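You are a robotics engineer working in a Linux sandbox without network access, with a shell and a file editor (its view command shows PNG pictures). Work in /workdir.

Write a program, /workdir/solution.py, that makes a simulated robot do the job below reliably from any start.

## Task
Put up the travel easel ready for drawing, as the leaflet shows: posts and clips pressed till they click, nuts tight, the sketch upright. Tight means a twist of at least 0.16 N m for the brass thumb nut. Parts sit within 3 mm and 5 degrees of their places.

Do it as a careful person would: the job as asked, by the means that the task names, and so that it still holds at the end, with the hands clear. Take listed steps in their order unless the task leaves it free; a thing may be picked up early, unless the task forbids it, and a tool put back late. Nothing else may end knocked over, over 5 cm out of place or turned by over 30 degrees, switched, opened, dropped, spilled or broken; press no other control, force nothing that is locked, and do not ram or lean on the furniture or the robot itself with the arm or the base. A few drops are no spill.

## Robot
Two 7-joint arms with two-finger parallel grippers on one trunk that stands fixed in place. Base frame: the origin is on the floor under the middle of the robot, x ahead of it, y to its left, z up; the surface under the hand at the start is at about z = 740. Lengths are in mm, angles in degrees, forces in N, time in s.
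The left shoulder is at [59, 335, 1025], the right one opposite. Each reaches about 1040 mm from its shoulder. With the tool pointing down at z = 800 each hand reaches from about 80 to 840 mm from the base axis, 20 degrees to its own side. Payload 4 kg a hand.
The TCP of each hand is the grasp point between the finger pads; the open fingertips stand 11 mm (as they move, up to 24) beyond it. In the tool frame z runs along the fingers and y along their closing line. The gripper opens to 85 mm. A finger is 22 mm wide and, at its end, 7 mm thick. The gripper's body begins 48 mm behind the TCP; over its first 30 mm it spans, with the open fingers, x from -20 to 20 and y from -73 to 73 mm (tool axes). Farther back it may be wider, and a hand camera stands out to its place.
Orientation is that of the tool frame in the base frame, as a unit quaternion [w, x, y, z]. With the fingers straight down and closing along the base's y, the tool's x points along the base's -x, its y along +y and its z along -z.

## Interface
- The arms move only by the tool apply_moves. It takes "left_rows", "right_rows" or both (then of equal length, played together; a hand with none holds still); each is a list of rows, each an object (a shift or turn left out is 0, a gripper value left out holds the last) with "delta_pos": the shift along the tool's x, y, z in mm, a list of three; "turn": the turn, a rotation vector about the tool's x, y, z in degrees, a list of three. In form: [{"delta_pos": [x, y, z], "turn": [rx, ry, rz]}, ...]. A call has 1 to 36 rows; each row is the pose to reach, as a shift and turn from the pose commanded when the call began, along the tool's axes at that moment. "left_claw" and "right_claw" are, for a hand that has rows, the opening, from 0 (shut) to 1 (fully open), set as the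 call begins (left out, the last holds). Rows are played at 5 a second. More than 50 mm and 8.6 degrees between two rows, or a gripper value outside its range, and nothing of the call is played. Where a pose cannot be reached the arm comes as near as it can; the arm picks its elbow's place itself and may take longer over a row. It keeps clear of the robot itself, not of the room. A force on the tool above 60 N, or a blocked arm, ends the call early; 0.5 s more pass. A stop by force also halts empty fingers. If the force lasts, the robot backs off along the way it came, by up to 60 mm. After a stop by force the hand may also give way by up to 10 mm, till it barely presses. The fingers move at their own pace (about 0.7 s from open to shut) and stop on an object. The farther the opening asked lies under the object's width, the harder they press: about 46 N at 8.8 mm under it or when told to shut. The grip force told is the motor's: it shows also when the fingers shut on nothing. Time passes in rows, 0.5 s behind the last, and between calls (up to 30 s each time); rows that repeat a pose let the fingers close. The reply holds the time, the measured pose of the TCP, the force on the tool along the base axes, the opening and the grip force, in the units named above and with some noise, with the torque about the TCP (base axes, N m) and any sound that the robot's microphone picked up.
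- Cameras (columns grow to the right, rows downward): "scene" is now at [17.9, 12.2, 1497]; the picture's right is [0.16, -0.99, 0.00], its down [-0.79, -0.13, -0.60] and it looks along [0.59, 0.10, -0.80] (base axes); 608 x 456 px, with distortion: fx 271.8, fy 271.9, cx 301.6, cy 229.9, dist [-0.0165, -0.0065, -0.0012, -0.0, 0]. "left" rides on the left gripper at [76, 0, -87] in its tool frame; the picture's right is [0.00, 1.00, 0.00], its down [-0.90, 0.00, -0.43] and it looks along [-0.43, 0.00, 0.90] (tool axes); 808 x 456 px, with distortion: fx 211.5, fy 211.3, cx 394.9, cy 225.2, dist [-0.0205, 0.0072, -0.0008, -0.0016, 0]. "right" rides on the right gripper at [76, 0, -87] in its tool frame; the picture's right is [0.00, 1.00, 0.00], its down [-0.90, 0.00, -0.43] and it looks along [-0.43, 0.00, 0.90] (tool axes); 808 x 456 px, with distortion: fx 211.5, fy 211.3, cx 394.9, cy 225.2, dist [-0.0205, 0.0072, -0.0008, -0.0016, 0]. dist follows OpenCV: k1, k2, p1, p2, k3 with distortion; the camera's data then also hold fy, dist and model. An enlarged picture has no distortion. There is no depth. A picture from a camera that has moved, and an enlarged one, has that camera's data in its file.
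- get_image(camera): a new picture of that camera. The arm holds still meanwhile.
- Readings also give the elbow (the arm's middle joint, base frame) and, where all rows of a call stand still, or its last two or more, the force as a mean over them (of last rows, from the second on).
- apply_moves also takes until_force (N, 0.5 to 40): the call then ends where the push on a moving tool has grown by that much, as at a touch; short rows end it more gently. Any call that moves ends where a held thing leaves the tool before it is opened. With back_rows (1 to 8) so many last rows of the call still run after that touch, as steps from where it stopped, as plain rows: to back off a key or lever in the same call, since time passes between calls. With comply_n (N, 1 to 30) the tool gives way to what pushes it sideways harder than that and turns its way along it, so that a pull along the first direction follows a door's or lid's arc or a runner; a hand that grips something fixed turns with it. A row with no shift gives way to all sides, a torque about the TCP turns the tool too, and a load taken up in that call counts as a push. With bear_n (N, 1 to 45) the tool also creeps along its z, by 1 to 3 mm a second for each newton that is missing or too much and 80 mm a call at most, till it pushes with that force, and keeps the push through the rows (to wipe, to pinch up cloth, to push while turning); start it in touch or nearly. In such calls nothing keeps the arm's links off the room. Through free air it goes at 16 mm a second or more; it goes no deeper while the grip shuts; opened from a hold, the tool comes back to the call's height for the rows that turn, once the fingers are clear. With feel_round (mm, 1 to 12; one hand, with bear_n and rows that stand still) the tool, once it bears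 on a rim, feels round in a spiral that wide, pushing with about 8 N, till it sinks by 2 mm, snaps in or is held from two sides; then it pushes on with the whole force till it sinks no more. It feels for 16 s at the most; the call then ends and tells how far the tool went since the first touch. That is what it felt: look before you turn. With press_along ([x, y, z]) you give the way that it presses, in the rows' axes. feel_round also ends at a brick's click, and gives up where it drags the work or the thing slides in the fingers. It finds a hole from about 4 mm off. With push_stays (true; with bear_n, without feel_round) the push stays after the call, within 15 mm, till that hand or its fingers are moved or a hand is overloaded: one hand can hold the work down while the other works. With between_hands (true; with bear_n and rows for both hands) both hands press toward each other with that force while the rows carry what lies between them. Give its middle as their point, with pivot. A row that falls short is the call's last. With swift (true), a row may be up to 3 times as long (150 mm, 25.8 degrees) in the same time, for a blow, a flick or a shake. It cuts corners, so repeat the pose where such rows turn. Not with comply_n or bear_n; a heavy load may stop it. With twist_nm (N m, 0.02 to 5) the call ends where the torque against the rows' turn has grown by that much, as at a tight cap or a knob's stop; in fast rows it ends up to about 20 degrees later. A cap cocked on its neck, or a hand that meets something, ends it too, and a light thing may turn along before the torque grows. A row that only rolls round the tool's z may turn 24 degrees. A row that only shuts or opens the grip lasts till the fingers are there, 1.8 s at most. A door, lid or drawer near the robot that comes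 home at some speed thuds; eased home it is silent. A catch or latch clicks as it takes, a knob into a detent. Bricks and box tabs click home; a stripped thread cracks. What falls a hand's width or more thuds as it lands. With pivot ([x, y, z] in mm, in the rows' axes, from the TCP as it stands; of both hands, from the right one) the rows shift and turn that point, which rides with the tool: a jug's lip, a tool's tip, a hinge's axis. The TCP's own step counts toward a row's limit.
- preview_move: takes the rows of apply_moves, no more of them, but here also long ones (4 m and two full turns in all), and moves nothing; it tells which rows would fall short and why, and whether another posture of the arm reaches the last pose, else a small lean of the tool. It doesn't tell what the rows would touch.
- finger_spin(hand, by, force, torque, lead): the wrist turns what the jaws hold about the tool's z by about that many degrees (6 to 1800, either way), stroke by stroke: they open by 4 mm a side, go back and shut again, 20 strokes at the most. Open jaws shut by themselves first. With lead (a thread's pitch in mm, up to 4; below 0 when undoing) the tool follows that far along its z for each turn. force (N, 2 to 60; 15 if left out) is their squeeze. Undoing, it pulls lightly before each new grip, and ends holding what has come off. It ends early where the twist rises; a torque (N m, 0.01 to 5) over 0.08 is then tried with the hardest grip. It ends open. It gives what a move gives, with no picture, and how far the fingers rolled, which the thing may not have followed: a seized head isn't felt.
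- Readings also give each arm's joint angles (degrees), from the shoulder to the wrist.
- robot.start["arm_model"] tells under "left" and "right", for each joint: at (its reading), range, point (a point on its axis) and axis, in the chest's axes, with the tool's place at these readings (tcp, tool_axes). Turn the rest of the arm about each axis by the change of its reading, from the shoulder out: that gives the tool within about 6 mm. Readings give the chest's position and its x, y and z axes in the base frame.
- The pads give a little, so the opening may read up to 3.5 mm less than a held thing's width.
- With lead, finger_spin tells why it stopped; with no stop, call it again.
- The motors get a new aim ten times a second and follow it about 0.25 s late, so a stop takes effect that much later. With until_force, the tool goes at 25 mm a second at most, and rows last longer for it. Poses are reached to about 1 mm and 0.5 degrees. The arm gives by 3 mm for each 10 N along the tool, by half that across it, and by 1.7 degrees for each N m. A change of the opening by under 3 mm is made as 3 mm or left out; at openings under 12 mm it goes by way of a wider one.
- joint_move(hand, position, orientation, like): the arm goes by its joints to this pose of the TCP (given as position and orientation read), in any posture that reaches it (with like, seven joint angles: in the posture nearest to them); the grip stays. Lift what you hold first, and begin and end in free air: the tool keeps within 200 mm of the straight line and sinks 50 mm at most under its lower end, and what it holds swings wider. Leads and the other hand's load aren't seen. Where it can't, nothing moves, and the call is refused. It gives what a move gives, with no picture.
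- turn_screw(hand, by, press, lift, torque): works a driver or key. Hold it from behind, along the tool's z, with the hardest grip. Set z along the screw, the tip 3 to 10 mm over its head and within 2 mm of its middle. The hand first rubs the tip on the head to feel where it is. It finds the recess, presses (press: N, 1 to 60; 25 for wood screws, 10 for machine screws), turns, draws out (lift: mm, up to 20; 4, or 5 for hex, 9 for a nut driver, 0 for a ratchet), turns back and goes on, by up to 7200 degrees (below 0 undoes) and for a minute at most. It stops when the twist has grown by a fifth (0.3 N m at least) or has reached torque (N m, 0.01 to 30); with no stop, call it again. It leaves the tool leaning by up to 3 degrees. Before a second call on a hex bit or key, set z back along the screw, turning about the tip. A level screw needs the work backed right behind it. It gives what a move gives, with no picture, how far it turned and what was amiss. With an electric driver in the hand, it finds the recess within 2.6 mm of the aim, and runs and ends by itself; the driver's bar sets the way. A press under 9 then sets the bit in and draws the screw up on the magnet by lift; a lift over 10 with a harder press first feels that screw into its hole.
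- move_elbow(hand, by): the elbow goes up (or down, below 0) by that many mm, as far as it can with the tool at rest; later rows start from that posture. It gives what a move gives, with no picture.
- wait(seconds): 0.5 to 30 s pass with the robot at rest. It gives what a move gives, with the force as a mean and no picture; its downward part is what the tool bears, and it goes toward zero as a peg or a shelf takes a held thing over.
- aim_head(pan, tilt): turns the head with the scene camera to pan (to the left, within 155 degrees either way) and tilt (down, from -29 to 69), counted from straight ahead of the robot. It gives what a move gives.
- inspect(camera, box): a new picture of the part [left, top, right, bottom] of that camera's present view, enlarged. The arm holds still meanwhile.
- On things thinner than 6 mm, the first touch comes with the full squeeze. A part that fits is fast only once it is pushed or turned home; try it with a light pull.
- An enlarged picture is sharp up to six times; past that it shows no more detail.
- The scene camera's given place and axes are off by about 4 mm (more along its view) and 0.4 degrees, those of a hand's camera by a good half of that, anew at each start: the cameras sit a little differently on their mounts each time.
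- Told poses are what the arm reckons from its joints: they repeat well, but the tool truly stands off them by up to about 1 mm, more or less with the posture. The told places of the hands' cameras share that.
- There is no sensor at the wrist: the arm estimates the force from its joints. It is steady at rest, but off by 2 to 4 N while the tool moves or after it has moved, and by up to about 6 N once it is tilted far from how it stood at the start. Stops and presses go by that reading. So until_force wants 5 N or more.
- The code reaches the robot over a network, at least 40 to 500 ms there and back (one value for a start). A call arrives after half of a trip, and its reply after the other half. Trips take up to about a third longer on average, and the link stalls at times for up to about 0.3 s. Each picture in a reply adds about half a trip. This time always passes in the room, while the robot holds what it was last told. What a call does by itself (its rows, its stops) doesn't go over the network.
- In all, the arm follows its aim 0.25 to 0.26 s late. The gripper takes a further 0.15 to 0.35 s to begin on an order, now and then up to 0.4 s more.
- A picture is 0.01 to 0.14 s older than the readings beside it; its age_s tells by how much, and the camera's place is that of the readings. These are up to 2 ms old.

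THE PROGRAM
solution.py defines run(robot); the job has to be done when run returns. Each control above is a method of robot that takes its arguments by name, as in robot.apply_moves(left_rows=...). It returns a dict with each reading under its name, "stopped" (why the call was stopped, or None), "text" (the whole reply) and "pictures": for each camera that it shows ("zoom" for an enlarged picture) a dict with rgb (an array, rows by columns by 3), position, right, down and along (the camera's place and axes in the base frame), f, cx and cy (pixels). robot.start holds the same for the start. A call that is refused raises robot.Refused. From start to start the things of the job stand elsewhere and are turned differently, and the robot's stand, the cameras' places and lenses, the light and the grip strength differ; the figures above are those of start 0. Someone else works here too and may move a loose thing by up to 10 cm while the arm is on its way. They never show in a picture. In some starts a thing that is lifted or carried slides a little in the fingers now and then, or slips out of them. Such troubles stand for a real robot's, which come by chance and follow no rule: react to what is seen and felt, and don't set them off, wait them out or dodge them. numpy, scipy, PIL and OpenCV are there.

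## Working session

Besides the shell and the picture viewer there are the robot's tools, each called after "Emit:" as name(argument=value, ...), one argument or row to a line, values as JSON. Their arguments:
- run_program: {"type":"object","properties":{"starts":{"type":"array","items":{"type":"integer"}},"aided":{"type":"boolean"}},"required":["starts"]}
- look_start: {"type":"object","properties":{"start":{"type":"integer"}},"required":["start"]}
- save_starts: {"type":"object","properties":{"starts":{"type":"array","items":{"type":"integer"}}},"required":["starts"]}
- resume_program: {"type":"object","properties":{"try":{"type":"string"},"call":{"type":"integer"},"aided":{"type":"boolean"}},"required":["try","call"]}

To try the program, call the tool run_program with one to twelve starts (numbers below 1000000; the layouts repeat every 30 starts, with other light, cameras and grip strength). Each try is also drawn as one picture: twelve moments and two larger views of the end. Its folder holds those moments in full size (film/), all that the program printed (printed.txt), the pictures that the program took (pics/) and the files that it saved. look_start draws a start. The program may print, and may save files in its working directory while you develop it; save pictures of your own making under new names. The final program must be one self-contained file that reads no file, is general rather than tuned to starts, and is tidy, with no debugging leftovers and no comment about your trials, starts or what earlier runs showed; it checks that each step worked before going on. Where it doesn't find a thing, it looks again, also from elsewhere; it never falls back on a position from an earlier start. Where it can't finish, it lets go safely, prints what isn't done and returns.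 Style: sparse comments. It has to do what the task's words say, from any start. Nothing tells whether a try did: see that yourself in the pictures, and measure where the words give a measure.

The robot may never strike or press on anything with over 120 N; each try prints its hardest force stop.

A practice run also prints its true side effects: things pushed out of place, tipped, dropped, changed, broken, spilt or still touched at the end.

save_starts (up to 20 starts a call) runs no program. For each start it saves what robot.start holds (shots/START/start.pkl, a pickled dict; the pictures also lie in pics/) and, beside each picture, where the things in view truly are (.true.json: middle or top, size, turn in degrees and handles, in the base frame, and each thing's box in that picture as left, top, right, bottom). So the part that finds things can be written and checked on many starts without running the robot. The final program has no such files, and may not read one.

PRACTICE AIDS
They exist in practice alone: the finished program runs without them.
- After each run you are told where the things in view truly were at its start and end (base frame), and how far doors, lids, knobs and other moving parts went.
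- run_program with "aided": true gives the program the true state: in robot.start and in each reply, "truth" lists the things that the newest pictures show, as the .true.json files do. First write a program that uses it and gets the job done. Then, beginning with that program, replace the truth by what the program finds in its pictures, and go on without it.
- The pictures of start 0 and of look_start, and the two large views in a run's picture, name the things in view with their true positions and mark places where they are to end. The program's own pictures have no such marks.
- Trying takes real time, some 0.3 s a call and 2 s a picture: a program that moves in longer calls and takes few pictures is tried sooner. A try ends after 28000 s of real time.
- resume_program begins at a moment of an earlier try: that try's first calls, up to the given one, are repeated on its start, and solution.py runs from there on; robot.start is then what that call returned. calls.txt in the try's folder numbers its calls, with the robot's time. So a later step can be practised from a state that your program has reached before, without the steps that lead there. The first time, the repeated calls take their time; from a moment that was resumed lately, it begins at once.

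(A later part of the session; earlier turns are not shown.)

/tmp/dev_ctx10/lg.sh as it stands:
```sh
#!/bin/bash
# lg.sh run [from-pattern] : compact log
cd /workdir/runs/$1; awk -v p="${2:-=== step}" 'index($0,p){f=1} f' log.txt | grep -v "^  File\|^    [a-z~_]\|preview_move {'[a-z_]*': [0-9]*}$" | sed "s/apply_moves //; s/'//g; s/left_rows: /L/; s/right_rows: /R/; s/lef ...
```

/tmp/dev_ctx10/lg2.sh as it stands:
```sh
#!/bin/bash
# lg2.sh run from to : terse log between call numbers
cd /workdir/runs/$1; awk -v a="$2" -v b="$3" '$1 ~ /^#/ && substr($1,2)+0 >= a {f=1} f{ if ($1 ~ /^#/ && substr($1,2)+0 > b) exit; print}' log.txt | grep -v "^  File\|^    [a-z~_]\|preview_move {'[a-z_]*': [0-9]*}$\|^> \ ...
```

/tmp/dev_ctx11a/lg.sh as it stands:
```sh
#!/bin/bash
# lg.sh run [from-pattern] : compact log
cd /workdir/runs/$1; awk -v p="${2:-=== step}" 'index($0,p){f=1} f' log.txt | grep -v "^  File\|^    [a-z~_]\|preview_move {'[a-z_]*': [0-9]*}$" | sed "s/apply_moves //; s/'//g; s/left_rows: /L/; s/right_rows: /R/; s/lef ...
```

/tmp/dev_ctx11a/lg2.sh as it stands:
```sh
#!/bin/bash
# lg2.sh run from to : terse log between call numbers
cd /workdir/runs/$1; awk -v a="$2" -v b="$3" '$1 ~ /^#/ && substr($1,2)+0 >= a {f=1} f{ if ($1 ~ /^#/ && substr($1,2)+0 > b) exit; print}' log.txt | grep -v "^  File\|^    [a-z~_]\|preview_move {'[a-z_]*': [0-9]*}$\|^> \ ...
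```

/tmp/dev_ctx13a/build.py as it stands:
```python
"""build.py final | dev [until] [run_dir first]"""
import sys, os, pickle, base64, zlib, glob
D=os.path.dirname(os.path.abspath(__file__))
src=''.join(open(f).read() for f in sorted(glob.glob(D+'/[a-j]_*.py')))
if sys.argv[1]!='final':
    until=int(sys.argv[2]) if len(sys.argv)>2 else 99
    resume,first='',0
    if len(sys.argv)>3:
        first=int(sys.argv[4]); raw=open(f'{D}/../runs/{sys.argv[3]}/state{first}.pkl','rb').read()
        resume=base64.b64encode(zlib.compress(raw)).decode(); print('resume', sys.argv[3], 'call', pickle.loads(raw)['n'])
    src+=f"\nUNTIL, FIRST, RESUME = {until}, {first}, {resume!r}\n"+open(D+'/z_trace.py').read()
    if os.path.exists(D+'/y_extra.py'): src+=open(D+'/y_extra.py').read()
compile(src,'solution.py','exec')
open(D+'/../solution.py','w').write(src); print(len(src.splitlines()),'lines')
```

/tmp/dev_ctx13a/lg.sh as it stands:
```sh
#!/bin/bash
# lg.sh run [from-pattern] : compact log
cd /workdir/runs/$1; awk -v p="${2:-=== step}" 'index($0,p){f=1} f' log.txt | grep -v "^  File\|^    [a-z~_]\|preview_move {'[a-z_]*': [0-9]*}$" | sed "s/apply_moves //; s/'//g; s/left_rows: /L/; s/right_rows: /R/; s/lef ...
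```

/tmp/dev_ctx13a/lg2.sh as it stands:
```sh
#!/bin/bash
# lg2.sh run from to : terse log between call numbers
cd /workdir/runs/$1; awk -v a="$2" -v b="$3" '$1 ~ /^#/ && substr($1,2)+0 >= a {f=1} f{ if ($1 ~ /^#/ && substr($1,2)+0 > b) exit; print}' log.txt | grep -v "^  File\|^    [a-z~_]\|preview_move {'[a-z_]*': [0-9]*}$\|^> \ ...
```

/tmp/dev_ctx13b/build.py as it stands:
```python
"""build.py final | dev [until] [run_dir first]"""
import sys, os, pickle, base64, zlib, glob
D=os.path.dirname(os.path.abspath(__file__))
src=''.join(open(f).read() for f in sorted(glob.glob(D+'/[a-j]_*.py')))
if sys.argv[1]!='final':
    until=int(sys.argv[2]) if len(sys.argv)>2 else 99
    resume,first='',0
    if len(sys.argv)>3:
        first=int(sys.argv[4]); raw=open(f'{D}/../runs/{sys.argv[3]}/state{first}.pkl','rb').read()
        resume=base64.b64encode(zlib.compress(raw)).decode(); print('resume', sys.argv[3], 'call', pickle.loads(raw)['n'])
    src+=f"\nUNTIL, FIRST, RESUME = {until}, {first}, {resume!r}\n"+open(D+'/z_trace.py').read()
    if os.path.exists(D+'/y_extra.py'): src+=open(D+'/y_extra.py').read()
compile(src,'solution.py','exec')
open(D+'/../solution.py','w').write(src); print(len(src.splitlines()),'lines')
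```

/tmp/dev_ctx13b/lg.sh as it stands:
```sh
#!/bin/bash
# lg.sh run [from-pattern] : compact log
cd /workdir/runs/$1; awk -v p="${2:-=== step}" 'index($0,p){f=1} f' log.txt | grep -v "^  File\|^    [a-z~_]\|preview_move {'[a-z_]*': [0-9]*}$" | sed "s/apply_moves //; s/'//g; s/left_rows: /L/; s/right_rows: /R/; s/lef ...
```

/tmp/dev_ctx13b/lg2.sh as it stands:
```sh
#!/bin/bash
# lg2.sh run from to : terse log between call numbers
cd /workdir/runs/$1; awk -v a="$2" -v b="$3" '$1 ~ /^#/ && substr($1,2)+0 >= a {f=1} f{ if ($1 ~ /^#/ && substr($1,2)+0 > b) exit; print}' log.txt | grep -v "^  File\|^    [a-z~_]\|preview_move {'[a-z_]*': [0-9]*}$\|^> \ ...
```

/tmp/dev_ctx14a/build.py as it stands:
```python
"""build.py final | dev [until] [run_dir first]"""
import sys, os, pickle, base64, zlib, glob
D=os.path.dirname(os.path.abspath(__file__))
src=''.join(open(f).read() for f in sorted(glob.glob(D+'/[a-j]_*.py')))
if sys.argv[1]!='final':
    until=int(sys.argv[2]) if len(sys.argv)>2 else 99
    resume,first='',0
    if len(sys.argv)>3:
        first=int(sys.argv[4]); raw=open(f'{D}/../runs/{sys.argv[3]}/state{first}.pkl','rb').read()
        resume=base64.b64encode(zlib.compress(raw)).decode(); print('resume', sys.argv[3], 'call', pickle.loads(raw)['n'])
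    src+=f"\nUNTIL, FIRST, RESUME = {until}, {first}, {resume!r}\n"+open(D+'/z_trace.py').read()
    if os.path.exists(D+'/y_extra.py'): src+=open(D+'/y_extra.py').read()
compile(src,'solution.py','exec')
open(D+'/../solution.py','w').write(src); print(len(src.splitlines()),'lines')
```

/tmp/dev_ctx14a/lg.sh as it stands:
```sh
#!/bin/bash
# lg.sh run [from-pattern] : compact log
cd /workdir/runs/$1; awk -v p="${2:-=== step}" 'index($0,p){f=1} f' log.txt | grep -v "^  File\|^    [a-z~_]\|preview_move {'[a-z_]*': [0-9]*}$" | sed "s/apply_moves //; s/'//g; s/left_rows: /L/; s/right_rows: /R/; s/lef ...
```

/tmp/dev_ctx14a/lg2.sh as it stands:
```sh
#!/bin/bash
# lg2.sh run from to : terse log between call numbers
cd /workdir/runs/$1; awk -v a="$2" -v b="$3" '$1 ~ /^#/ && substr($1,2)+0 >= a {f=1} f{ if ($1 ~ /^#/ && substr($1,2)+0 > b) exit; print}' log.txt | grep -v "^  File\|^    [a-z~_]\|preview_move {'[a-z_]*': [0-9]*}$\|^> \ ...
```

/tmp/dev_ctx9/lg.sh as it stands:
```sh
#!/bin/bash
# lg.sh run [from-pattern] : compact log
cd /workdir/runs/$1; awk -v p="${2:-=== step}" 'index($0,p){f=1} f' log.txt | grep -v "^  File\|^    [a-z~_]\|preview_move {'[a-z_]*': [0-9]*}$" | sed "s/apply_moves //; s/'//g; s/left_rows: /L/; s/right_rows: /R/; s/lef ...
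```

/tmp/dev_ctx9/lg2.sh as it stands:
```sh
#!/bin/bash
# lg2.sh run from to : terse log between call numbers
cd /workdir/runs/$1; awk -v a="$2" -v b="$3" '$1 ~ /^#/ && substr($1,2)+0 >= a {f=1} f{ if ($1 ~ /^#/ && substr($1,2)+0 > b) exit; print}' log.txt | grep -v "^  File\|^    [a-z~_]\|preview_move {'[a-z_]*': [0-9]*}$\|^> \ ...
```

```bash
cd /workdir/dev; ./lg2.sh 034_start192 184 216 170 | head -70
```

```text
#185 {L17, claw: 1.0} p[569.0,336.2,855.6] F[-2.7,1.2,-0.8] w85.1 g0.1
#187 {L5, claw: 0.26} p[577.9,337.0,818.5] F[-1.0,-1.2,-2.5] w22.1 g0.0
#188 {L13, until_force: 9} p[586.9,340.1,788.3] F[0.5,1.0,1.0] w22.1 g0.1
feel left 0.1
#189 {L1, claw: 0.0} p[586.9,340.2,788.5] F[0.5,1.1,2.4] w12.0 g39.2
#190 {L5} p[586.5,340.2,823.4] F[2.1,1.6,-1.9] w12.0 g40.1
fits 1.00/0.93 0.61/0.88 0.63/0.91 0.62/0.89 0.61/0.88 1.00/0.93 0.63/0.93 0.17/0.42 0.28/0.39 0.22/0.34 0.13/0.31 0.24/0.40 0.24/0.42 0.17/0.47
took True [-42.4   6.3  21. ] r[  16.3  119.1 -119.4]
> lay_down left 
#192 {L21} p[690.8,139.6,1011.6] F[-0.8,-1.2,-3.9] w12.0 g40.0
#193 {L8} p[691.8,140.9,790.5] F[-0.7,1.5,-0.7] w12.0 g39.9
fits 1.00/0.94
held [-42.3   5.9  21.2] r[  16.   119.  -119.3]
#195 {L2} p[689.8,138.9,784.5] F[-1.6,1.0,-2.3] w12.0 g39.2
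#196 {L8, until_force: 6} p[691.0,140.0,777.0] F[-3.2,1.0,2.2] w12.0 g39.7
feel left 1.6
#197 {L1, claw: 0.26} p[690.7,139.9,776.6] F[-2.1,0.5,-1.0] w22.1 g0.2
#198 {L6} p[640.1,158.9,820.9] F[-2.5,1.4,-0.9] w22.1 g0.1
plan rail at [715. 175. 746.] up [  0   0 100] cost 0.6 0.2s [(0, 4, L, 0, 0.3, 0.3)]
> take left rail   
> send_home left
#199 {L8, claw: 1.0} p[640.2,158.5,1030.4] F[-1.8,-0.1,-0.3] w85.1 g0.1
#200 joint_move {hand: left, position: [400.0, 570.0, 1030.0], orientation: [0.0, 1.0, 0.08, -0.0], like: [-35, 20, 0, 88, 0, 72, 26]} p[400.0,569.8,1030.0] F[-2.3,0.6,-0
#202 {L17, claw: 1.0} p[713.1,202.1,834.7] F[-1.3,0.9,-1.6] w85.1 g0.1
#204 {L5, claw: 0.52} p[710.2,203.4,797.2] F[-1.1,0.7,-0.7] w44.4 g0.1
#205 {L13, until_force: 9} p[710.2,203.5,765.1] F[-1.1,1.5,-1.6] w44.4 g0.1
feel left -0.0
#206 {L1, claw: 0.0} p[710.2,203.5,765.3] F[-1.3,1.7,-1.3] w34.0 g40.2
#207 {L5} p[710.2,204.1,800.1] F[0.1,1.3,-2.6] w34.0 g39.3
fits 0.29/0.80 1.00/0.94 0.64/0.91 0.61/0.91 1.00/0.94 0.43/0.82 0.43/0.82
took True [-28.3   0.1  25.2] r[179.7   0.2   0.3]
#209 {L21} p[648.8,151.6,910.3] F[0.8,1.4,-3.6] w34.0 g40.4
#210 {L9} p[626.3,133.9,905.9] F[0.2,1.0,-2.8] w34.0 g39.6
> aim left the rail
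fits 0.97/0.92
held [-27.8  -0.1  25.1] r[179.7  -0.    0.1]
fits 0.94/0.89
easel [557.5 160.1 740.1] r[ -0.    0.  -88.8]
#212 {L2} p[625.3,134.3,895.4] F[-0.4,0.3,-1.0] w34.0 g39.9
#213 {L27, until_force: 8} p[626.7,133.1,817.5] F[-2.6,-0.4,0.9] w34.0 g39.4
feel left 2.3
#214 {L1, claw: 0.52} p[626.5,133.2,817.3] F[-2.6,-0.9,-2.6] w43.9 g0.1
#215 {L6} p[626.0,133.8,885.3] F[-0.7,0.7,-2.8] w43.9 g0.1
fits 0.98/0.95
easel [557.7 160.2 740.2] r[ -0.    0.1 -88.8]
fits 0.98/0.95 0.99/0.96
check the rail off 0.6 [ 0.1  0.5  0.5 -0.  -0.  -0. ] 0.99 0.96
```

```bash
cd /workdir/dev; rm -rf ../runs/tmp192; python build.py dev; timeout 500 python dry.py ../runs/028_start120 2>&1 | tail -5; df -h /workdir | tail -1
```

```text
2215 lines
../runs/028_start120 1 0 3 4 1 1 0 2 1 0 3 1 7' 7' 0 0 0 | j [ 79  86  80 123  95 104 128] minJ2 11 jm 4 short 0 21s 
/dev/vda        252G  7.1G   75G   9% /
```

Emit:
run_program(
  starts=[197,198,199,200,201,202,203,204,205,206],
)

```text
start 197: the program ran to its end; ended at 1186 s after 476 calls; force stops 0; side effects: none; picture: runs/035_start197/film.png
truly, at the start (base frame, mm): travel easel base middle [572.0, 112.0, 751.0], turned -95.0 degrees; easel cross rail middle [547.0, 327.0, 746.0], turned -2.0 degrees; sloping easel arm middle [591.0, -98.0, 762.0], turned -86.0 degrees; sloping easel arm middle [404.0, -373.0, 762.0], turned 24.0 degrees; easel ledge middle [582.0, 416.0, 752.0], turned 8.0 degrees; notched plywood board middle [654.0, 554.0, 824.0], turned 5.0 degrees; spiral drawing pad middle [658.0, 500.0, 820.0], turned 5.0 degrees; green drafting pencil middle [430.0, 203.0, 756.0], turned -99.0 degrees; blue gum eraser middle [431.0, -43.0, 753.0], turned 162.0 degrees; sealed sepia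 bottle middle [707.0, -336.0, 776.0], turned -29.0 degrees; short easel post middle [655.0, -156.0, 750.0], turned 36.0 degrees; short easel post middle [721.0, 60.0, 750.0], turned 12.0 degrees; tall easel post middle [555.0, -229.0, 804.0], turned 4.0 degrees; tall easel post middle [603.0, -225.0, 804.0], turned -86.0 degrees; brass thumb nut middle [418.0, -222.0, 746.0], turned 62.0 degrees; brass thumb nut middle [490.0, -415.0, 746.0], turned 59.0 degrees
truly, at the end (base frame, mm): travel easel base middle [572.0, 113.0, 751.0], turned -95.0 degrees; easel cross rail middle [643.0, 143.0, 798.0], turned -95.0 degrees; sloping easel arm middle [578.0, 264.0, 845.0], turned -95.0 degrees; sloping easel arm middle [559.0, 34.0, 845.0], turned -95.0 degrees; easel ledge middle [501.0, 154.0, 820.0], turned -95.0 degrees; notched plywood board middle [596.0, 147.0, 850.0], turned -95.0 degrees; spiral drawing pad middle [506.0, 589.0, 760.0], turned 11.0 degrees; green drafting pencil middle [430.0, 203.0, 756.0], turned -99.0 degrees; blue gum eraser middle [431.0, -43.0, 753.0], turned 162.0 degrees; sealed sepia bottle middle [707.0, -336.0, 776.0], turned -29.0 degrees; short easel post middle [517.0, 269.0, 774.0], turned -95.0 degrees; short easel post middle [498.0, 39.0, 774.0], turned -95.0 degrees; tall easel post middle [653.0, 257.0, 806.0], turned -95.0 degrees; tall easel post middle [634.0, 28.0, 806.0], turned -95.0 degrees; brass thumb nut middle [488.0, 40.0, 832.0], turned 31.0 degrees; brass thumb nut middle [507.0, 270.0, 832.0], turned -24.0 degrees
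the pad: the pad does not go in
the pad: the pad could not be gripped where it lay
the pad: the pad could not be gripped where it lay
the pad: the pad could not be gripped where it lay
the pad: the pad could not be gripped where it lay
the pad: the pad could not be gripped where it lay
the pad: the pad could not be gripped where it lay
the pad: the pad could not be gripped where it lay
Not done: the pad, the left clip, the right clip, the eraser, the bottle, the pencil.
on easel: 11, calls 476, real 1423 s

start 198: the program ran to its end; ended at 1229 s after 439 calls; force stops 0; side effects: none; picture: runs/035_start198/film.png
truly, at the start (base frame, mm): travel easel base middle [570.0, -41.0, 751.0], turned -90.0 degrees; easel cross rail middle [543.0, 170.0, 746.0], turned -6.0 degrees; sloping easel arm middle [540.0, -254.0, 762.0], turned -97.0 degrees; sloping easel arm middle [578.0, -302.0, 762.0], turned -90.0 degrees; easel ledge middle [566.0, 249.0, 752.0], turned 0.0 degrees; notched plywood board middle [647.0, 372.0, 824.0], turned -7.0 degrees; spiral drawing pad middle [639.0, 319.0, 820.0], turned -7.0 degrees; green drafting pencil middle [405.0, -29.0, 756.0], turned -92.0 degrees; blue gum eraser middle [389.0, -311.0, 753.0], turned 91.0 degrees; sealed sepia bottle middle [612.0, -513.0, 776.0], turned -59.0 degrees; short easel post middle [376.0, -248.0, 750.0], turned -158.0 degrees; short easel post middle [661.0, -435.0, 750.0], turned 35.0 degrees; tall easel post middle [558.0, -351.0, 804.0], turned 0.0 degrees; tall easel post middle [606.0, -351.0, 804.0], turned -90.0 degrees; brass thumb nut middle [410.0, -181.0, 746.0], turned -101.0 degrees; brass thumb nut middle [578.0, -442.0, 746.0], turned -45.0 degrees
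truly, at the end (base frame, mm): travel easel base middle [566.0, -40.0, 751.0], turned -91.0 degrees; easel cross rail middle [635.0, -5.0, 798.0], turned 89.0 degrees; sloping easel arm middle [560.0, 111.0, 845.0], turned -90.0 degrees; sloping easel arm middle [558.0, -119.0, 845.0], turned -91.0 degrees; easel ledge middle [491.0, -3.0, 820.0], turned -90.0 degrees; notched plywood board middle [587.0, -4.0, 850.0], turned -90.0 degrees; spiral drawing pad middle [578.0, -3.0, 859.0], turned -90.0 degrees; green drafting pencil middle [476.0, -4.0, 824.0], turned -90.0 degrees; blue gum eraser middle [550.0, -182.0, 763.0], turned 0.0 degrees; sealed sepia bottle middle [499.0, -180.0, 784.0], turned -99.0 degrees; short easel post middle [499.0, 112.0, 774.0], turned -90.0 degrees; short easel post middle [497.0, -118.0, 774.0], turned -90.0 degrees; tall easel post middle [633.0, -120.0, 806.0], turned -91.0 degrees; tall easel post middle [635.0, 110.0, 806.0], turned -90.0 degrees; brass thumb nut middle [487.0, -118.0, 832.0], turned 172.0 degrees; brass thumb nut middle [489.0, 111.0, 832.0], turned -49.0 degrees
The easel is ready.
on easel: 17, calls 439, real 1461 s

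start 199: the program ran to its end; ended at 1270 s after 431 calls; force stops 0; side effects: none; picture: runs/035_start199/film.png
truly, at the start (base frame, mm): travel easel base middle [478.0, -28.0, 751.0], turned -90.0 degrees; easel cross rail middle [488.0, 171.0, 746.0], turned 0.0 degrees; sloping easel arm middle [395.0, -230.0, 762.0], turned -85.0 degrees; sloping easel arm middle [502.0, -338.0, 762.0], turned -100.0 degrees; easel ledge middle [490.0, 252.0, 752.0], turned 3.0 degrees; notched plywood board middle [451.0, 374.0, 824.0], turned 0.0 degrees; spiral drawing pad middle [450.0, 320.0, 820.0], turned 0.0 degrees; green drafting pencil middle [310.0, 34.0, 756.0], turned -70.0 degrees; blue gum eraser middle [343.0, -407.0, 753.0], turned -66.0 degrees; sealed sepia bottle middle [625.0, -85.0, 776.0], turned 58.0 degrees; short easel post middle [731.0, -310.0, 750.0], turned -43.0 degrees; short easel post middle [718.0, -382.0, 750.0], turned 18.0 degrees; tall easel post middle [465.0, -411.0, 804.0], turned -1.0 degrees; tall easel post middle [513.0, -412.0, 804.0], turned -91.0 degrees; brass thumb nut middle [291.0, -379.0, 746.0], turned 2.0 degrees; brass thumb nut middle [289.0, -170.0, 746.0], turned -93.0 degrees
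truly, at the end (base frame, mm): travel easel base middle [472.0, -28.0, 751.0], turned -90.0 degrees; easel cross rail middle [540.0, 8.0, 798.0], turned 90.0 degrees; sloping easel arm middle [465.0, -107.0, 845.0], turned -90.0 degrees; sloping easel arm middle [465.0, 123.0, 845.0], turned -90.0 degrees; easel ledge middle [397.0, 7.0, 820.0], turned -90.0 degrees; notched plywood board middle [493.0, 7.0, 850.0], turned -90.0 degrees; spiral drawing pad middle [484.0, 9.0, 859.0], turned -90.0 degrees; green drafting pencil middle [383.0, 8.0, 824.0], turned -90.0 degrees; blue gum eraser middle [458.0, -170.0, 763.0], turned -180.0 degrees; sealed sepia bottle middle [407.0, -169.0, 784.0], turned -164.0 degrees; short easel post middle [404.0, -107.0, 774.0], turned -90.0 degrees; tall easel post middle [540.0, 123.0, 806.0], turned -90.0 degrees; tall easel post middle [540.0, -107.0, 806.0], turned -90.0 degrees; brass thumb nut middle [394.0, -107.0, 832.0], turned 101.0 degrees; brass thumb nut middle [394.0, 123.0, 832.0], turned -95.0 degrees; black board clip middle [544.0, -58.0, 883.0], turned 90.0 degrees
The easel is ready.
on easel: 17, calls 431, real 1512 s

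start 200: the program ran to its end; ended at 1204 s after 602 calls; force stops 0; side effects: ez nut0 on the floor; picture: runs/035_start200/film.png
truly, at the start (base frame, mm): travel easel base middle [605.0, 72.0, 751.0], turned -77.0 degrees; easel cross rail middle [364.0, 197.0, 746.0], turned -95.0 degrees; sloping easel arm middle [583.0, -139.0, 762.0], turned -90.0 degrees; sloping easel arm middle [431.0, -366.0, 762.0], turned 15.0 degrees; easel ledge middle [637.0, 337.0, 752.0], turned 9.0 degrees; notched plywood board middle [584.0, 513.0, 824.0], turned 5.0 degrees; spiral drawing pad middle [588.0, 459.0, 820.0], turned 5.0 degrees; green drafting pencil middle [445.0, 119.0, 756.0], turned -84.0 degrees; blue gum eraser middle [506.0, -377.0, 753.0], turned 86.0 degrees; sealed sepia bottle middle [780.0, -335.0, 776.0], turned -164.0 degrees; short easel post middle [709.0, -182.0, 750.0], turned 22.0 degrees; short easel post middle [712.0, -447.0, 750.0], turned -132.0 degrees; tall easel post middle [556.0, -265.0, 804.0], turned 0.0 degrees; tall easel post middle [604.0, -265.0, 804.0], turned -90.0 degrees; brass thumb nut middle [368.0, 21.0, 746.0], turned 123.0 degrees; brass thumb nut middle [601.0, -181.0, 746.0], turned -147.0 degrees
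truly, at the end (base frame, mm): travel easel base middle [605.0, 72.0, 751.0], turned -77.0 degrees; easel cross rail middle [663.0, 122.0, 798.0], turned 103.0 degrees; sloping easel arm middle [616.0, -6.0, 845.0], turned -78.0 degrees; sloping easel arm middle [566.0, 218.0, 845.0], turned -77.0 degrees; easel ledge middle [524.0, 91.0, 820.0], turned -77.0 degrees; notched plywood board middle [584.0, 513.0, 824.0], turned 5.0 degrees; spiral drawing pad middle [588.0, 459.0, 820.0], turned 5.0 degrees; green drafting pencil middle [445.0, 119.0, 756.0], turned -84.0 degrees; blue gum eraser middle [506.0, -377.0, 753.0], turned 86.0 degrees; sealed sepia bottle middle [780.0, -335.0, 776.0], turned -164.0 degrees; short easel post middle [506.0, 205.0, 774.0], turned -77.0 degrees; short easel post middle [556.0, -20.0, 774.0], turned -77.0 degrees; tall easel post middle [639.0, 234.0, 806.0], turned -78.0 degrees; tall easel post middle [689.0, 10.0, 806.0], turned -77.0 degrees; brass thumb nut middle [894.0, -548.0, 6.0], turned 65.0 degrees; brass thumb nut middle [496.0, 202.0, 832.0], turned -140.0 degrees
the right nut: the nut slipped out
the right nut: the nut is not to be seen
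the right nut: the nut is not to be seen
the right nut: the nut is not to be seen
the right nut: the nut is not to be seen
the right nut: the nut is not to be seen
the right nut: the nut is not to be seen
the right nut: the nut is not to be seen
Not done: the right nut, the board, the pad, the left clip, the right clip, the eraser, the bottle, the pencil.
on easel: 9, calls 602, real 1136 s

start 201: the program ran to its end; ended at 1254 s after 472 calls; force stops 0; side effects: none; picture: runs/035_start201/film.png
truly, at the start (base frame, mm): travel easel base middle [512.0, -2.0, 751.0], turned -91.0 degrees; easel cross rail middle [588.0, 210.0, 746.0], turned -4.0 degrees; sloping easel arm middle [540.0, -198.0, 762.0], turned -90.0 degrees; sloping easel arm middle [542.0, -252.0, 762.0], turned -89.0 degrees; easel ledge middle [508.0, 306.0, 752.0], turned 6.0 degrees; notched plywood board middle [610.0, 464.0, 824.0], turned -9.0 degrees; spiral drawing pad middle [601.0, 411.0, 820.0], turned -9.0 degrees; green drafting pencil middle [382.0, 10.0, 756.0], turned -89.0 degrees; blue gum eraser middle [369.0, -371.0, 753.0], turned 73.0 degrees; sealed sepia bottle middle [737.0, -297.0, 776.0], turned -124.0 degrees; short easel post middle [673.0, -33.0, 750.0], turned 71.0 degrees; short easel post middle [341.0, -296.0, 750.0], turned 57.0 degrees; tall easel post middle [504.0, -305.0, 804.0], turned 2.0 degrees; tall easel post middle [551.0, -304.0, 804.0], turned -88.0 degrees; brass thumb nut middle [346.0, -188.0, 746.0], turned 138.0 degrees; brass thumb nut middle [322.0, 37.0, 746.0], turned -9.0 degrees
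truly, at the end (base frame, mm): travel easel base middle [509.0, -1.0, 751.0], turned -90.0 degrees; easel cross rail middle [577.0, 34.0, 798.0], turned 90.0 degrees; sloping easel arm middle [502.0, 150.0, 845.0], turned -90.0 degrees; sloping easel arm middle [502.0, -80.0, 845.0], turned -90.0 degrees; easel ledge middle [434.0, 34.0, 820.0], turned -90.0 degrees; notched plywood board middle [530.0, 34.0, 850.0], turned -90.0 degrees; spiral drawing pad middle [521.0, 37.0, 859.0], turned -90.0 degrees; green drafting pencil middle [419.0, 35.0, 824.0], turned -90.0 degrees; blue gum eraser middle [494.0, -143.0, 763.0], turned 0.0 degrees; sealed sepia bottle middle [443.0, -142.0, 784.0], turned -140.0 degrees; short easel post middle [441.0, 150.0, 774.0], turned -90.0 degrees; short easel post middle [441.0, -80.0, 774.0], turned -90.0 degrees; tall easel post middle [577.0, 150.0, 806.0], turned -90.0 degrees; tall easel post middle [577.0, -80.0, 806.0], turned -90.0 degrees; brass thumb nut middle [431.0, -80.0, 832.0], turned 142.0 degrees; brass thumb nut middle [430.0, 150.0, 832.0], turned 47.0 degrees
the left short post: the short post did not come between the fingers
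The easel is ready.
on easel: 17, calls 472, real 1530 s

start 202: the program ran to its end; ended at 1345 s after 491 calls; force stops 0; side effects: none; picture: runs/035_start202/film.png
truly, at the start (base frame, mm): travel easel base middle [422.0, 62.0, 751.0], turned -94.0 degrees; easel cross rail middle [386.0, 279.0, 746.0], turned -2.0 degrees; sloping easel arm middle [356.0, -149.0, 762.0], turned -89.0 degrees; sloping easel arm middle [419.0, -204.0, 762.0], turned -91.0 degrees; easel ledge middle [371.0, 348.0, 752.0], turned -1.0 degrees; notched plywood board middle [481.0, 484.0, 824.0], turned 11.0 degrees; spiral drawing pad middle [491.0, 430.0, 820.0], turned 11.0 degrees; green drafting pencil middle [256.0, 57.0, 756.0], turned -99.0 degrees; blue gum eraser middle [226.0, -195.0, 753.0], turned 102.0 degrees; sealed sepia bottle middle [597.0, -214.0, 776.0], turned -172.0 degrees; short easel post middle [500.0, -325.0, 750.0], turned 27.0 degrees; short easel post middle [350.0, -348.0, 750.0], turned -9.0 degrees; tall easel post middle [439.0, -257.0, 804.0], turned -4.0 degrees; tall easel post middle [487.0, -261.0, 804.0], turned -94.0 degrees; brass thumb nut middle [320.0, -250.0, 746.0], turned -82.0 degrees; brass thumb nut middle [589.0, -116.0, 746.0], turned 104.0 degrees
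truly, at the end (base frame, mm): travel easel base middle [415.0, 63.0, 751.0], turned -93.0 degrees; easel cross rail middle [484.0, 95.0, 798.0], turned -93.0 degrees; sloping easel arm middle [416.0, 214.0, 845.0], turned -93.0 degrees; sloping easel arm middle [403.0, -16.0, 845.0], turned -93.0 degrees; easel ledge middle [342.0, 103.0, 820.0], turned -93.0 degrees; notched plywood board middle [438.0, 97.0, 850.0], turned -93.0 degrees; spiral drawing pad middle [429.0, 99.0, 859.0], turned -93.0 degrees; green drafting pencil middle [327.0, 104.0, 824.0], turned -93.0 degrees; blue gum eraser middle [391.0, -77.0, 763.0], turned -3.0 degrees; sealed sepia bottle middle [340.0, -74.0, 784.0], turned -123.0 degrees; short easel post middle [355.0, 218.0, 774.0], turned -93.0 degrees; short easel post middle [342.0, -12.0, 774.0], turned -93.0 degrees; tall easel post middle [491.0, 210.0, 806.0], turned -93.0 degrees; tall easel post middle [478.0, -20.0, 806.0], turned -93.0 degrees; brass thumb nut middle [332.0, -11.0, 832.0], turned -110.0 degrees; brass thumb nut middle [345.0, 218.0, 832.0], turned 80.0 degrees
the ledge: the ledge is not where it was
the ledge: the ledge could not be gripped where it lay
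The easel is ready.
on easel: 17, calls 491, real 1589 s

start 203: the program ran to its end; ended at 1359 s after 488 calls; force stops 0; side effects: none; picture: runs/035_start203/film.png
truly, at the start (base frame, mm): travel easel base middle [462.0, 106.0, 751.0], turned -88.0 degrees; easel cross rail middle [471.0, 327.0, 746.0], turned 0.0 degrees; sloping easel arm middle [338.0, -260.0, 762.0], turned -178.0 degrees; sloping easel arm middle [450.0, -130.0, 762.0], turned 84.0 degrees; easel ledge middle [524.0, 397.0, 752.0], turned -1.0 degrees; notched plywood board middle [569.0, 522.0, 824.0], turned -9.0 degrees; spiral drawing pad middle [560.0, 469.0, 820.0], turned -9.0 degrees; green drafting pencil middle [325.0, 123.0, 756.0], turned -92.0 degrees; blue gum eraser middle [286.0, -98.0, 753.0], turned 71.0 degrees; sealed sepia bottle middle [702.0, -186.0, 776.0], turned 3.0 degrees; short easel post middle [686.0, -269.0, 750.0], turned -116.0 degrees; short easel post middle [585.0, 185.0, 750.0], turned -91.0 degrees; tall easel post middle [446.0, -233.0, 804.0], turned -23.0 degrees; tall easel post middle [490.0, -252.0, 804.0], turned -113.0 degrees; brass thumb nut middle [591.0, 0.0, 746.0], turned 40.0 degrees; brass thumb nut middle [286.0, 237.0, 746.0], turned 161.0 degrees
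truly, at the end (base frame, mm): travel easel base middle [457.0, 108.0, 751.0], turned -88.0 degrees; easel cross rail middle [524.0, 146.0, 798.0], turned -88.0 degrees; sloping easel arm middle [453.0, 28.0, 845.0], turned -88.0 degrees; sloping easel arm middle [444.0, 258.0, 845.0], turned -88.0 degrees; easel ledge middle [381.0, 141.0, 820.0], turned -88.0 degrees; notched plywood board middle [477.0, 145.0, 850.0], turned -88.0 degrees; spiral drawing pad middle [468.0, 145.0, 859.0], turned -88.0 degrees; green drafting pencil middle [366.0, 140.0, 824.0], turned -88.0 degrees; blue gum eraser middle [449.0, -34.0, 763.0], turned 2.0 degrees; sealed sepia bottle middle [397.0, -35.0, 784.0], turned 76.0 degrees; short easel post middle [383.0, 256.0, 774.0], turned -88.0 degrees; short easel post middle [392.0, 26.0, 774.0], turned -88.0 degrees; tall easel post middle [519.0, 261.0, 806.0], turned -87.0 degrees; tall easel post middle [528.0, 31.0, 806.0], turned -88.0 degrees; brass thumb nut middle [373.0, 255.0, 832.0], turned -63.0 degrees; brass thumb nut middle [382.0, 26.0, 832.0], turned 163.0 degrees
The easel is ready.
on easel: 17, calls 488, real 1559 s

start 204: the program ran to its end; ended at 1316 s after 495 calls; force stops 0; side effects: none; picture: runs/035_start204/film.png
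truly, at the start (base frame, mm): travel easel base middle [420.0, 9.0, 751.0], turned -90.0 degrees; easel cross rail middle [450.0, 226.0, 746.0], turned 6.0 degrees; sloping easel arm middle [401.0, -194.0, 762.0], turned -87.0 degrees; sloping easel arm middle [447.0, -248.0, 762.0], turned -90.0 degrees; easel ledge middle [428.0, 294.0, 752.0], turned 0.0 degrees; notched plywood board middle [515.0, 430.0, 824.0], turned -20.0 degrees; spiral drawing pad middle [496.0, 379.0, 820.0], turned -20.0 degrees; green drafting pencil middle [266.0, 41.0, 756.0], turned -104.0 degrees; blue gum eraser middle [505.0, -467.0, 753.0], turned 95.0 degrees; sealed sepia bottle middle [418.0, -470.0, 776.0], turned 7.0 degrees; short easel post middle [253.0, -85.0, 750.0], turned -18.0 degrees; short easel post middle [577.0, -87.0, 750.0], turned -97.0 degrees; tall easel post middle [431.0, -344.0, 804.0], turned 12.0 degrees; tall easel post middle [478.0, -334.0, 804.0], turned -78.0 degrees; brass thumb nut middle [576.0, 48.0, 746.0], turned -171.0 degrees; brass thumb nut middle [563.0, -172.0, 746.0], turned -63.0 degrees
truly, at the end (base frame, mm): travel easel base middle [413.0, 11.0, 751.0], turned -88.0 degrees; easel cross rail middle [480.0, 48.0, 798.0], turned -88.0 degrees; sloping easel arm middle [408.0, -68.0, 845.0], turned -88.0 degrees; sloping easel arm middle [402.0, 161.0, 845.0], turned -88.0 degrees; easel ledge middle [337.0, 44.0, 820.0], turned -88.0 degrees; notched plywood board middle [433.0, 46.0, 850.0], turned -88.0 degrees; spiral drawing pad middle [424.0, 47.0, 859.0], turned -88.0 degrees; green drafting pencil middle [322.0, 45.0, 824.0], turned -88.0 degrees; blue gum eraser middle [402.0, -131.0, 763.0], turned -178.0 degrees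; sealed sepia bottle middle [351.0, -132.0, 784.0], turned 152.0 degrees; short easel post middle [347.0, -70.0, 774.0], turned -89.0 degrees; short easel post middle [341.0, 160.0, 774.0], turned -88.0 degrees; tall easel post middle [483.0, -66.0, 806.0], turned -88.0 degrees; tall easel post middle [477.0, 163.0, 806.0], turned -89.0 degrees; brass thumb nut middle [337.0, -70.0, 832.0], turned -80.0 degrees; brass thumb nut middle [330.0, 159.0, 832.0], turned 143.0 degrees
The easel is ready.
on easel: 17, calls 495, real 1554 s

start 205: the program ran to its end; ended at 1296 s after 510 calls; force stops 0; side effects: none; picture: runs/035_start205/film.png
truly, at the start (base frame, mm): travel easel base middle [415.0, 103.0, 751.0], turned -88.0 degrees; easel cross rail middle [401.0, 341.0, 746.0], turned 5.0 degrees; sloping easel arm middle [241.0, -169.0, 762.0], turned -16.0 degrees; sloping easel arm middle [398.0, -146.0, 762.0], turned -91.0 degrees; easel ledge middle [377.0, 424.0, 752.0], turned 1.0 degrees; notched plywood board middle [405.0, 559.0, 824.0], turned -4.0 degrees; spiral drawing pad middle [400.0, 505.0, 820.0], turned -4.0 degrees; green drafting pencil middle [270.0, 149.0, 756.0], turned -92.0 degrees; blue gum eraser middle [664.0, -60.0, 753.0], turned -99.0 degrees; sealed sepia bottle middle [484.0, -304.0, 776.0], turned 89.0 degrees; short easel post middle [522.0, -93.0, 750.0], turned 24.0 degrees; short easel post middle [579.0, -192.0, 750.0], turned -112.0 degrees; tall easel post middle [384.0, -224.0, 804.0], turned 6.0 degrees; tall easel post middle [432.0, -219.0, 804.0], turned -84.0 degrees; brass thumb nut middle [220.0, 87.0, 746.0], turned 111.0 degrees; brass thumb nut middle [551.0, 48.0, 746.0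], turned -162.0 degrees
truly, at the end (base frame, mm): travel easel base middle [413.0, 104.0, 751.0], turned -87.0 degrees; easel cross rail middle [479.0, 143.0, 798.0], turned -87.0 degrees; sloping easel arm middle [411.0, 24.0, 845.0], turned -87.0 degrees; sloping easel arm middle [398.0, 254.0, 845.0], turned -87.0 degrees; easel ledge middle [337.0, 135.0, 820.0], turned -87.0 degrees; notched plywood board middle [432.0, 140.0, 850.0], turned -87.0 degrees; spiral drawing pad middle [423.0, 142.0, 859.0], turned -87.0 degrees; green drafting pencil middle [322.0, 135.0, 824.0], turned -87.0 degrees; blue gum eraser middle [407.0, -38.0, 763.0], turned -177.0 degrees; sealed sepia bottle middle [356.0, -41.0, 784.0], turned -120.0 degrees; short easel post middle [337.0, 250.0, 774.0], turned -87.0 degrees; short easel post middle [350.0, 21.0, 774.0], turned -87.0 degrees; tall easel post middle [473.0, 258.0, 806.0], turned -86.0 degrees; tall easel post middle [486.0, 29.0, 806.0], turned -86.0 degrees; brass thumb nut middle [327.0, 250.0, 832.0], turned 64.0 degrees; brass thumb nut middle [340.0, 20.0, 832.0], turned -45.0 degrees
The easel is ready.
on easel: 17, calls 510, real 1576 s

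start 206: the program ran to its end; ended at 1258 s after 484 calls; force stops 0; side effects: none; picture: runs/035_start206/film.png
truly, at the start (base frame, mm): travel easel base middle [412.0, -5.0, 751.0], turned -90.0 degrees; easel cross rail middle [538.0, 104.0, 746.0], turned 90.0 degrees; sloping easel arm middle [417.0, -198.0, 762.0], turned -90.0 degrees; sloping easel arm middle [361.0, -240.0, 762.0], turned -92.0 degrees; easel ledge middle [362.0, 263.0, 752.0], turned 0.0 degrees; notched plywood board middle [521.0, 438.0, 824.0], turned 17.0 degrees; spiral drawing pad middle [536.0, 386.0, 820.0], turned 17.0 degrees; green drafting pencil middle [269.0, 58.0, 756.0], turned -109.0 degrees; blue gum eraser middle [278.0, -114.0, 753.0], turned 21.0 degrees; sealed sepia bottle middle [529.0, -457.0, 776.0], turned 61.0 degrees; short easel post middle [555.0, -197.0, 750.0], turned -20.0 degrees; short easel post middle [248.0, -394.0, 750.0], turned -93.0 degrees; tall easel post middle [405.0, -296.0, 804.0], turned 0.0 degrees; tall easel post middle [453.0, -296.0, 804.0], turned -90.0 degrees; brass thumb nut middle [275.0, -180.0, 746.0], turned 129.0 degrees; brass thumb nut middle [223.0, -264.0, 746.0], turned -10.0 degrees
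truly, at the end (base frame, mm): travel easel base middle [405.0, -4.0, 751.0], turned -89.0 degrees; easel cross rail middle [473.0, 33.0, 798.0], turned 91.0 degrees; sloping easel arm middle [396.0, 147.0, 845.0], turned -89.0 degrees; sloping easel arm middle [400.0, -83.0, 845.0], turned -89.0 degrees; easel ledge middle [330.0, 31.0, 820.0], turned -89.0 degrees; notched plywood board middle [426.0, 32.0, 850.0], turned -89.0 degrees; spiral drawing pad middle [417.0, 33.0, 859.0], turned -89.0 degrees; green drafting pencil middle [316.0, 31.0, 824.0], turned -89.0 degrees; blue gum eraser middle [393.0, -145.0, 763.0], turned -179.0 degrees; sealed sepia bottle middle [342.0, -145.0, 784.0], turned -83.0 degrees; short easel post middle [338.0, -83.0, 774.0], turned -90.0 degrees; tall easel post middle [474.0, -82.0, 806.0], turned -89.0 degrees; tall easel post middle [471.0, 148.0, 806.0], turned -89.0 degrees; brass thumb nut middle [325.0, 147.0, 832.0], turned 111.0 degrees; brass thumb nut middle [328.0, -83.0, 832.0], turned -10.0 degrees; black board clip middle [476.0, 98.0, 883.0], turned -89.0 degrees
The easel is ready.
on easel: 17, calls 484, real 1523 s
```

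```bash
cd /workdir/dev; ./lg.sh 035_start197 "=== step 11" 200 | grep -v "^> \(measure\|let_go\|put\|insert\|check\)" | sed 's/ j\[[-0-9,]*\]//; s/the commanded pose.*//' | head -100
```

```text
=== step 11 the pad call 287 real 1150
> attempt the pad 
   plan pad at [660. 500. 820.] up [  0 100   2] cost 0.3 0.0s [(0, 1, L, 15, 0.1, 0.2)]
> take left pad   
   #289 {L18, claw: 1.0} t928 p[636.1,499.4,959.0] F[-0.3,0.6,0.5] w84.8 g0.1
   #291 {L5, claw: 0.22} t930 p[645.4,499.6,922.7] F[0.0,1.6,0.1] w18.8 g0.1
   #292 {L13, until_force: 9} t933 p[653.9,500.4,891.6] F[-0.8,0.7,1.4] w18.8 g0.0
     feel left -0.4
   #293 {L1, claw: 0.0} t935 p[653.9,500.7,891.6] F[-0.7,1.2,1.1] w8.8 g35.7
   #294 {L5} t936 p[654.2,500.8,927.2] F[0.6,1.9,-3.1] w8.8 g35.1
     fits 0.84/0.34 0.84/0.34 0.64/0.34 0.64/0.34 0.84/0.34 0.64/0.34
     took True [-32.2  -4.  142.2] r[-89.6 -11.6 -11.8]
   #296 {L21} t941 p[555.3,153.9,998.7] F[0.6,-1.2,-2.3] w8.8 g35.4
> aim left the pad
     fits 0.60/0.27 0.90/0.40 0.91/0.34 0.87/0.32
     held [-51.8  -4.1 143.4] r[-88.6 -19.4 -19.5]
     fits 0.97/0.91
     easel [576.  148.  740.1] r[  0.    0.  -94.6]
   #298 {L3} t943 p[558.9,163.2,1006.7] F[-1.1,-1.8,-2.5] w8.8 g35.8
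> aim left the pad
     fits 0.90/0.42
     held [-51.6  -4.2 143.5] r[-88.7 -19.3 -19.4]
     fits 0.87/0.94 0.89/0.95 0.89/0.96 0.89/0.95 0.88/0.96 0.34/0.93
     easel [575.3 147.7 740.1] r[  0.1   0.  -94.4]
   #300 {L2} t945 p[559.1,159.8,1001.7] F[1.9,-2.3,6.9] w8.8 g35.8
   #301 {L2} t946 p[557.9,158.3,1000.3] F[4.0,-6.1,12.9] w9.2 g36.2
   #302 {L16, until_force: 8} t948 p[558.0,155.7,998.3] F[0.7,-1.6,-3.0] w8.8 g35.8 STOP stopped in row 6 (left hand): the force on the tool changed by as much as was asked; 
     feel left 24.9
   #303 {L2} t949 p[558.1,156.0,997.9] F[0.5,-2.3,0.3] w8.8 g36.0
   #304 {L2} t950 p[557.7,162.5,1005.0] F[0.5,-1.6,-3.0] w8.8 g36.2
> aim left the pad
     fits 0.67/0.40 0.93/0.49 0.92/0.43 0.98/0.47
     held [-56.1  -4.2 148.5] r[-88.4 -21.2 -21.2]
     fits 0.89/0.95 0.89/0.93 0.90/0.93 0.90/0.94 0.89/0.94 0.89/0.93
     easel [575.6 148.2 740. ] r[  0.    0.  -94.6]
   #306 {L2} t952 p[559.9,167.4,1011.8] F[-0.1,-2.1,-2.4] w8.8 g35.3
> aim left the pad
     fits 0.95/0.47
     held [-56.1  -4.2 148.4] r[-88.4 -21.1 -21.2]
     fits 0.93/0.93
     easel [576.  147.7 740. ] r[ -0.   -0.  -94.6]
   #308 {L2} t953 p[561.2,165.4,1001.4] F[0.0,-1.9,-0.8] w8.8 g35.9
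   #309 {L14, until_force: 8} t955 p[561.7,166.0,998.7] F[-0.7,-2.0,-1.8] w8.8 g36.3 STOP stopped in row 6 (left hand): the force on the tool changed by as much as was asked;
     feel left 18.7
   #310 {L2} t956 p[561.5,166.1,1003.8] F[0.5,-1.8,-4.0] w8.8 g35.7
   #311 {L2} t957 p[559.7,165.9,1011.3] F[1.4,-2.1,-4.7] w8.8 g35.9
> aim left the pad
     fits 0.94/0.43
     held [-56.3  -4.2 148.2] r[-88.4 -21.1 -21.1]
     fits 0.87/0.93 0.87/0.93 0.68/0.94 0.87/0.93 0.87/0.93 0.87/0.94
     easel [576.5 147.9 740. ] r[  0.   -0.  -94.7]
   #313 {L2} t959 p[559.5,166.3,1001.4] F[1.9,-2.3,-0.5] w9.2 g35.8
   #314 {L15, until_force: 8} t960 p[559.4,166.6,999.0] F[0.5,-2.7,-1.4] w9.2 g36.1 STOP stopped in row 6 (left hand): the force on the tool changed by as much as was asked; 
     feel left 20.1
   #315 {L2} t962 p[558.9,166.5,1001.7] F[0.7,-2.0,-2.5] w9.2 g35.3
   #316 {L2} t962 p[560.2,165.4,1010.9] F[0.3,-1.0,-3.2] w9.2 g35.9
> aim left the pad
     fits 0.95/0.46
     held [-56.9  -4.2 147.9] r[-88.4 -21.2 -21.2]
     fits 0.89/0.93 0.89/0.93 0.91/0.94 0.87/0.93 0.89/0.93 0.89/0.94
     easel [576.  147.5 740. ] r[  0.   -0.  -94.6]
   #318 {L2} t964 p[560.4,164.4,1001.5] F[1.0,-1.6,-3.1] w9.2 g36.0
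   #319 {L15, until_force: 8} t966 p[560.9,164.9,997.7] F[1.4,-2.1,-1.2] w8.8 g35.3 STOP stopped in row 7 (left hand): the force on the tool changed by as much as was asked; 
     feel left 18.3
   #320 {L2} t967 p[560.8,164.4,1002.3] F[0.0,-1.6,-3.8] w8.8 g35.6
   #321 {L2} t968 p[559.7,165.4,1012.1] F[-0.4,-0.7,-5.2] w8.8 g35.8
> aim left the pad
     fits 0.95/0.44
     held [-57.4  -4.1 147.7] r[-88.4 -21.2 -21.2]
     fits 0.95/0.93
     easel [576.  147.9 740. ] r[ -0.   -0.  -94.6]
   #323 {L2} t970 p[559.5,166.4,1000.6] F[-0.2,-1.6,-3.0] w8.8 g35.7
   #324 {L14, until_force: 8} t971 p[560.6,166.8,997.8] F[0.0,-1.4,-1.5] w8.8 g36.3 STOP stopped in row 6 (left hand): the force on the tool changed by as much as was asked; 
     feel left 18.3
   #325 {L2} t972 p[559.9,166.6,1002.8] F[-0.2,-1.2,-3.3] w8.8 g35.9
! insert: the pad does not go in
! attempt: the pad does not go in
> attempt the pad 
> lay_down left  
   #327 {L21} t977 p[643.5,499.7,939.2] F[0.8,2.9,3.8] w8.8 g35.4
   #328 {L2} t978 p[642.7,498.8,939.1] F[1.1,3.4,4.1] w8.8 g35.9
     fits 0.68/0.29 0.95/0.32 0.92/0.30 0.92/0.28
     held [-58.9  -4.2 152.1] r[-88.4 -21.2 -21.1]
   #330 {L2} t979 p[643.2,499.9,938.7] F[1.4,3.0,6.4] w8.8 g35.8
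   #331 {L13, until_force: 6} t981 p[645.6,500.1,935.6] F[-0.2,2.1,-1.4] w8.8 g35.4 STOP stopped in row 4 (left hand): the force on the tool changed by as much as was asked; t
     feel left 29.0
   #332 {L1, claw: 0.22} t982 p[646.3,500.4,937.4] F[0.0,2.0,-0.1] w18.5 g0.2
   #333 {L6} t984 p[613.0,498.1,998.4] F[-0.1,2.4,0.0] w18.5 g0.0
> find_lost 
> survey 
> send_home left
   #335 {L8, claw: 1.0} t986 p[400.1,570.0,1030.2] F[0.5,0.4,-0.1] w85.2 g0.1
   #336 aim_head {pan: 4, tilt: 53}
   #344 {L10, claw: 1.0} t999 p[710.3,605.7,973.1] F[-0.2,2.1,0.5] w85.2 g0.1
   plan pad at [656. 575. 767.] up [  0  30 -95] cost inf 0.0s []
   plan pad at [656. 575. 767.] up [  0  30 -95] cost inf 0.0s []
> drag pad
   #348 {L7, claw: 0.0} t1003 p[661.8,505.4,893.1] F[0.4,1.3,-0.5] w0.0 g28.9
   #349 {L4} t1004 p[662.2,505.4,830.8] F[0.8,0.5,-0.4] w0.0 g28.9
   #350 {L9, until_force: 6} t1007 p[662.5,506.3,814.2] F[1.5,0.1,1.9] w0.0 g28.3
```

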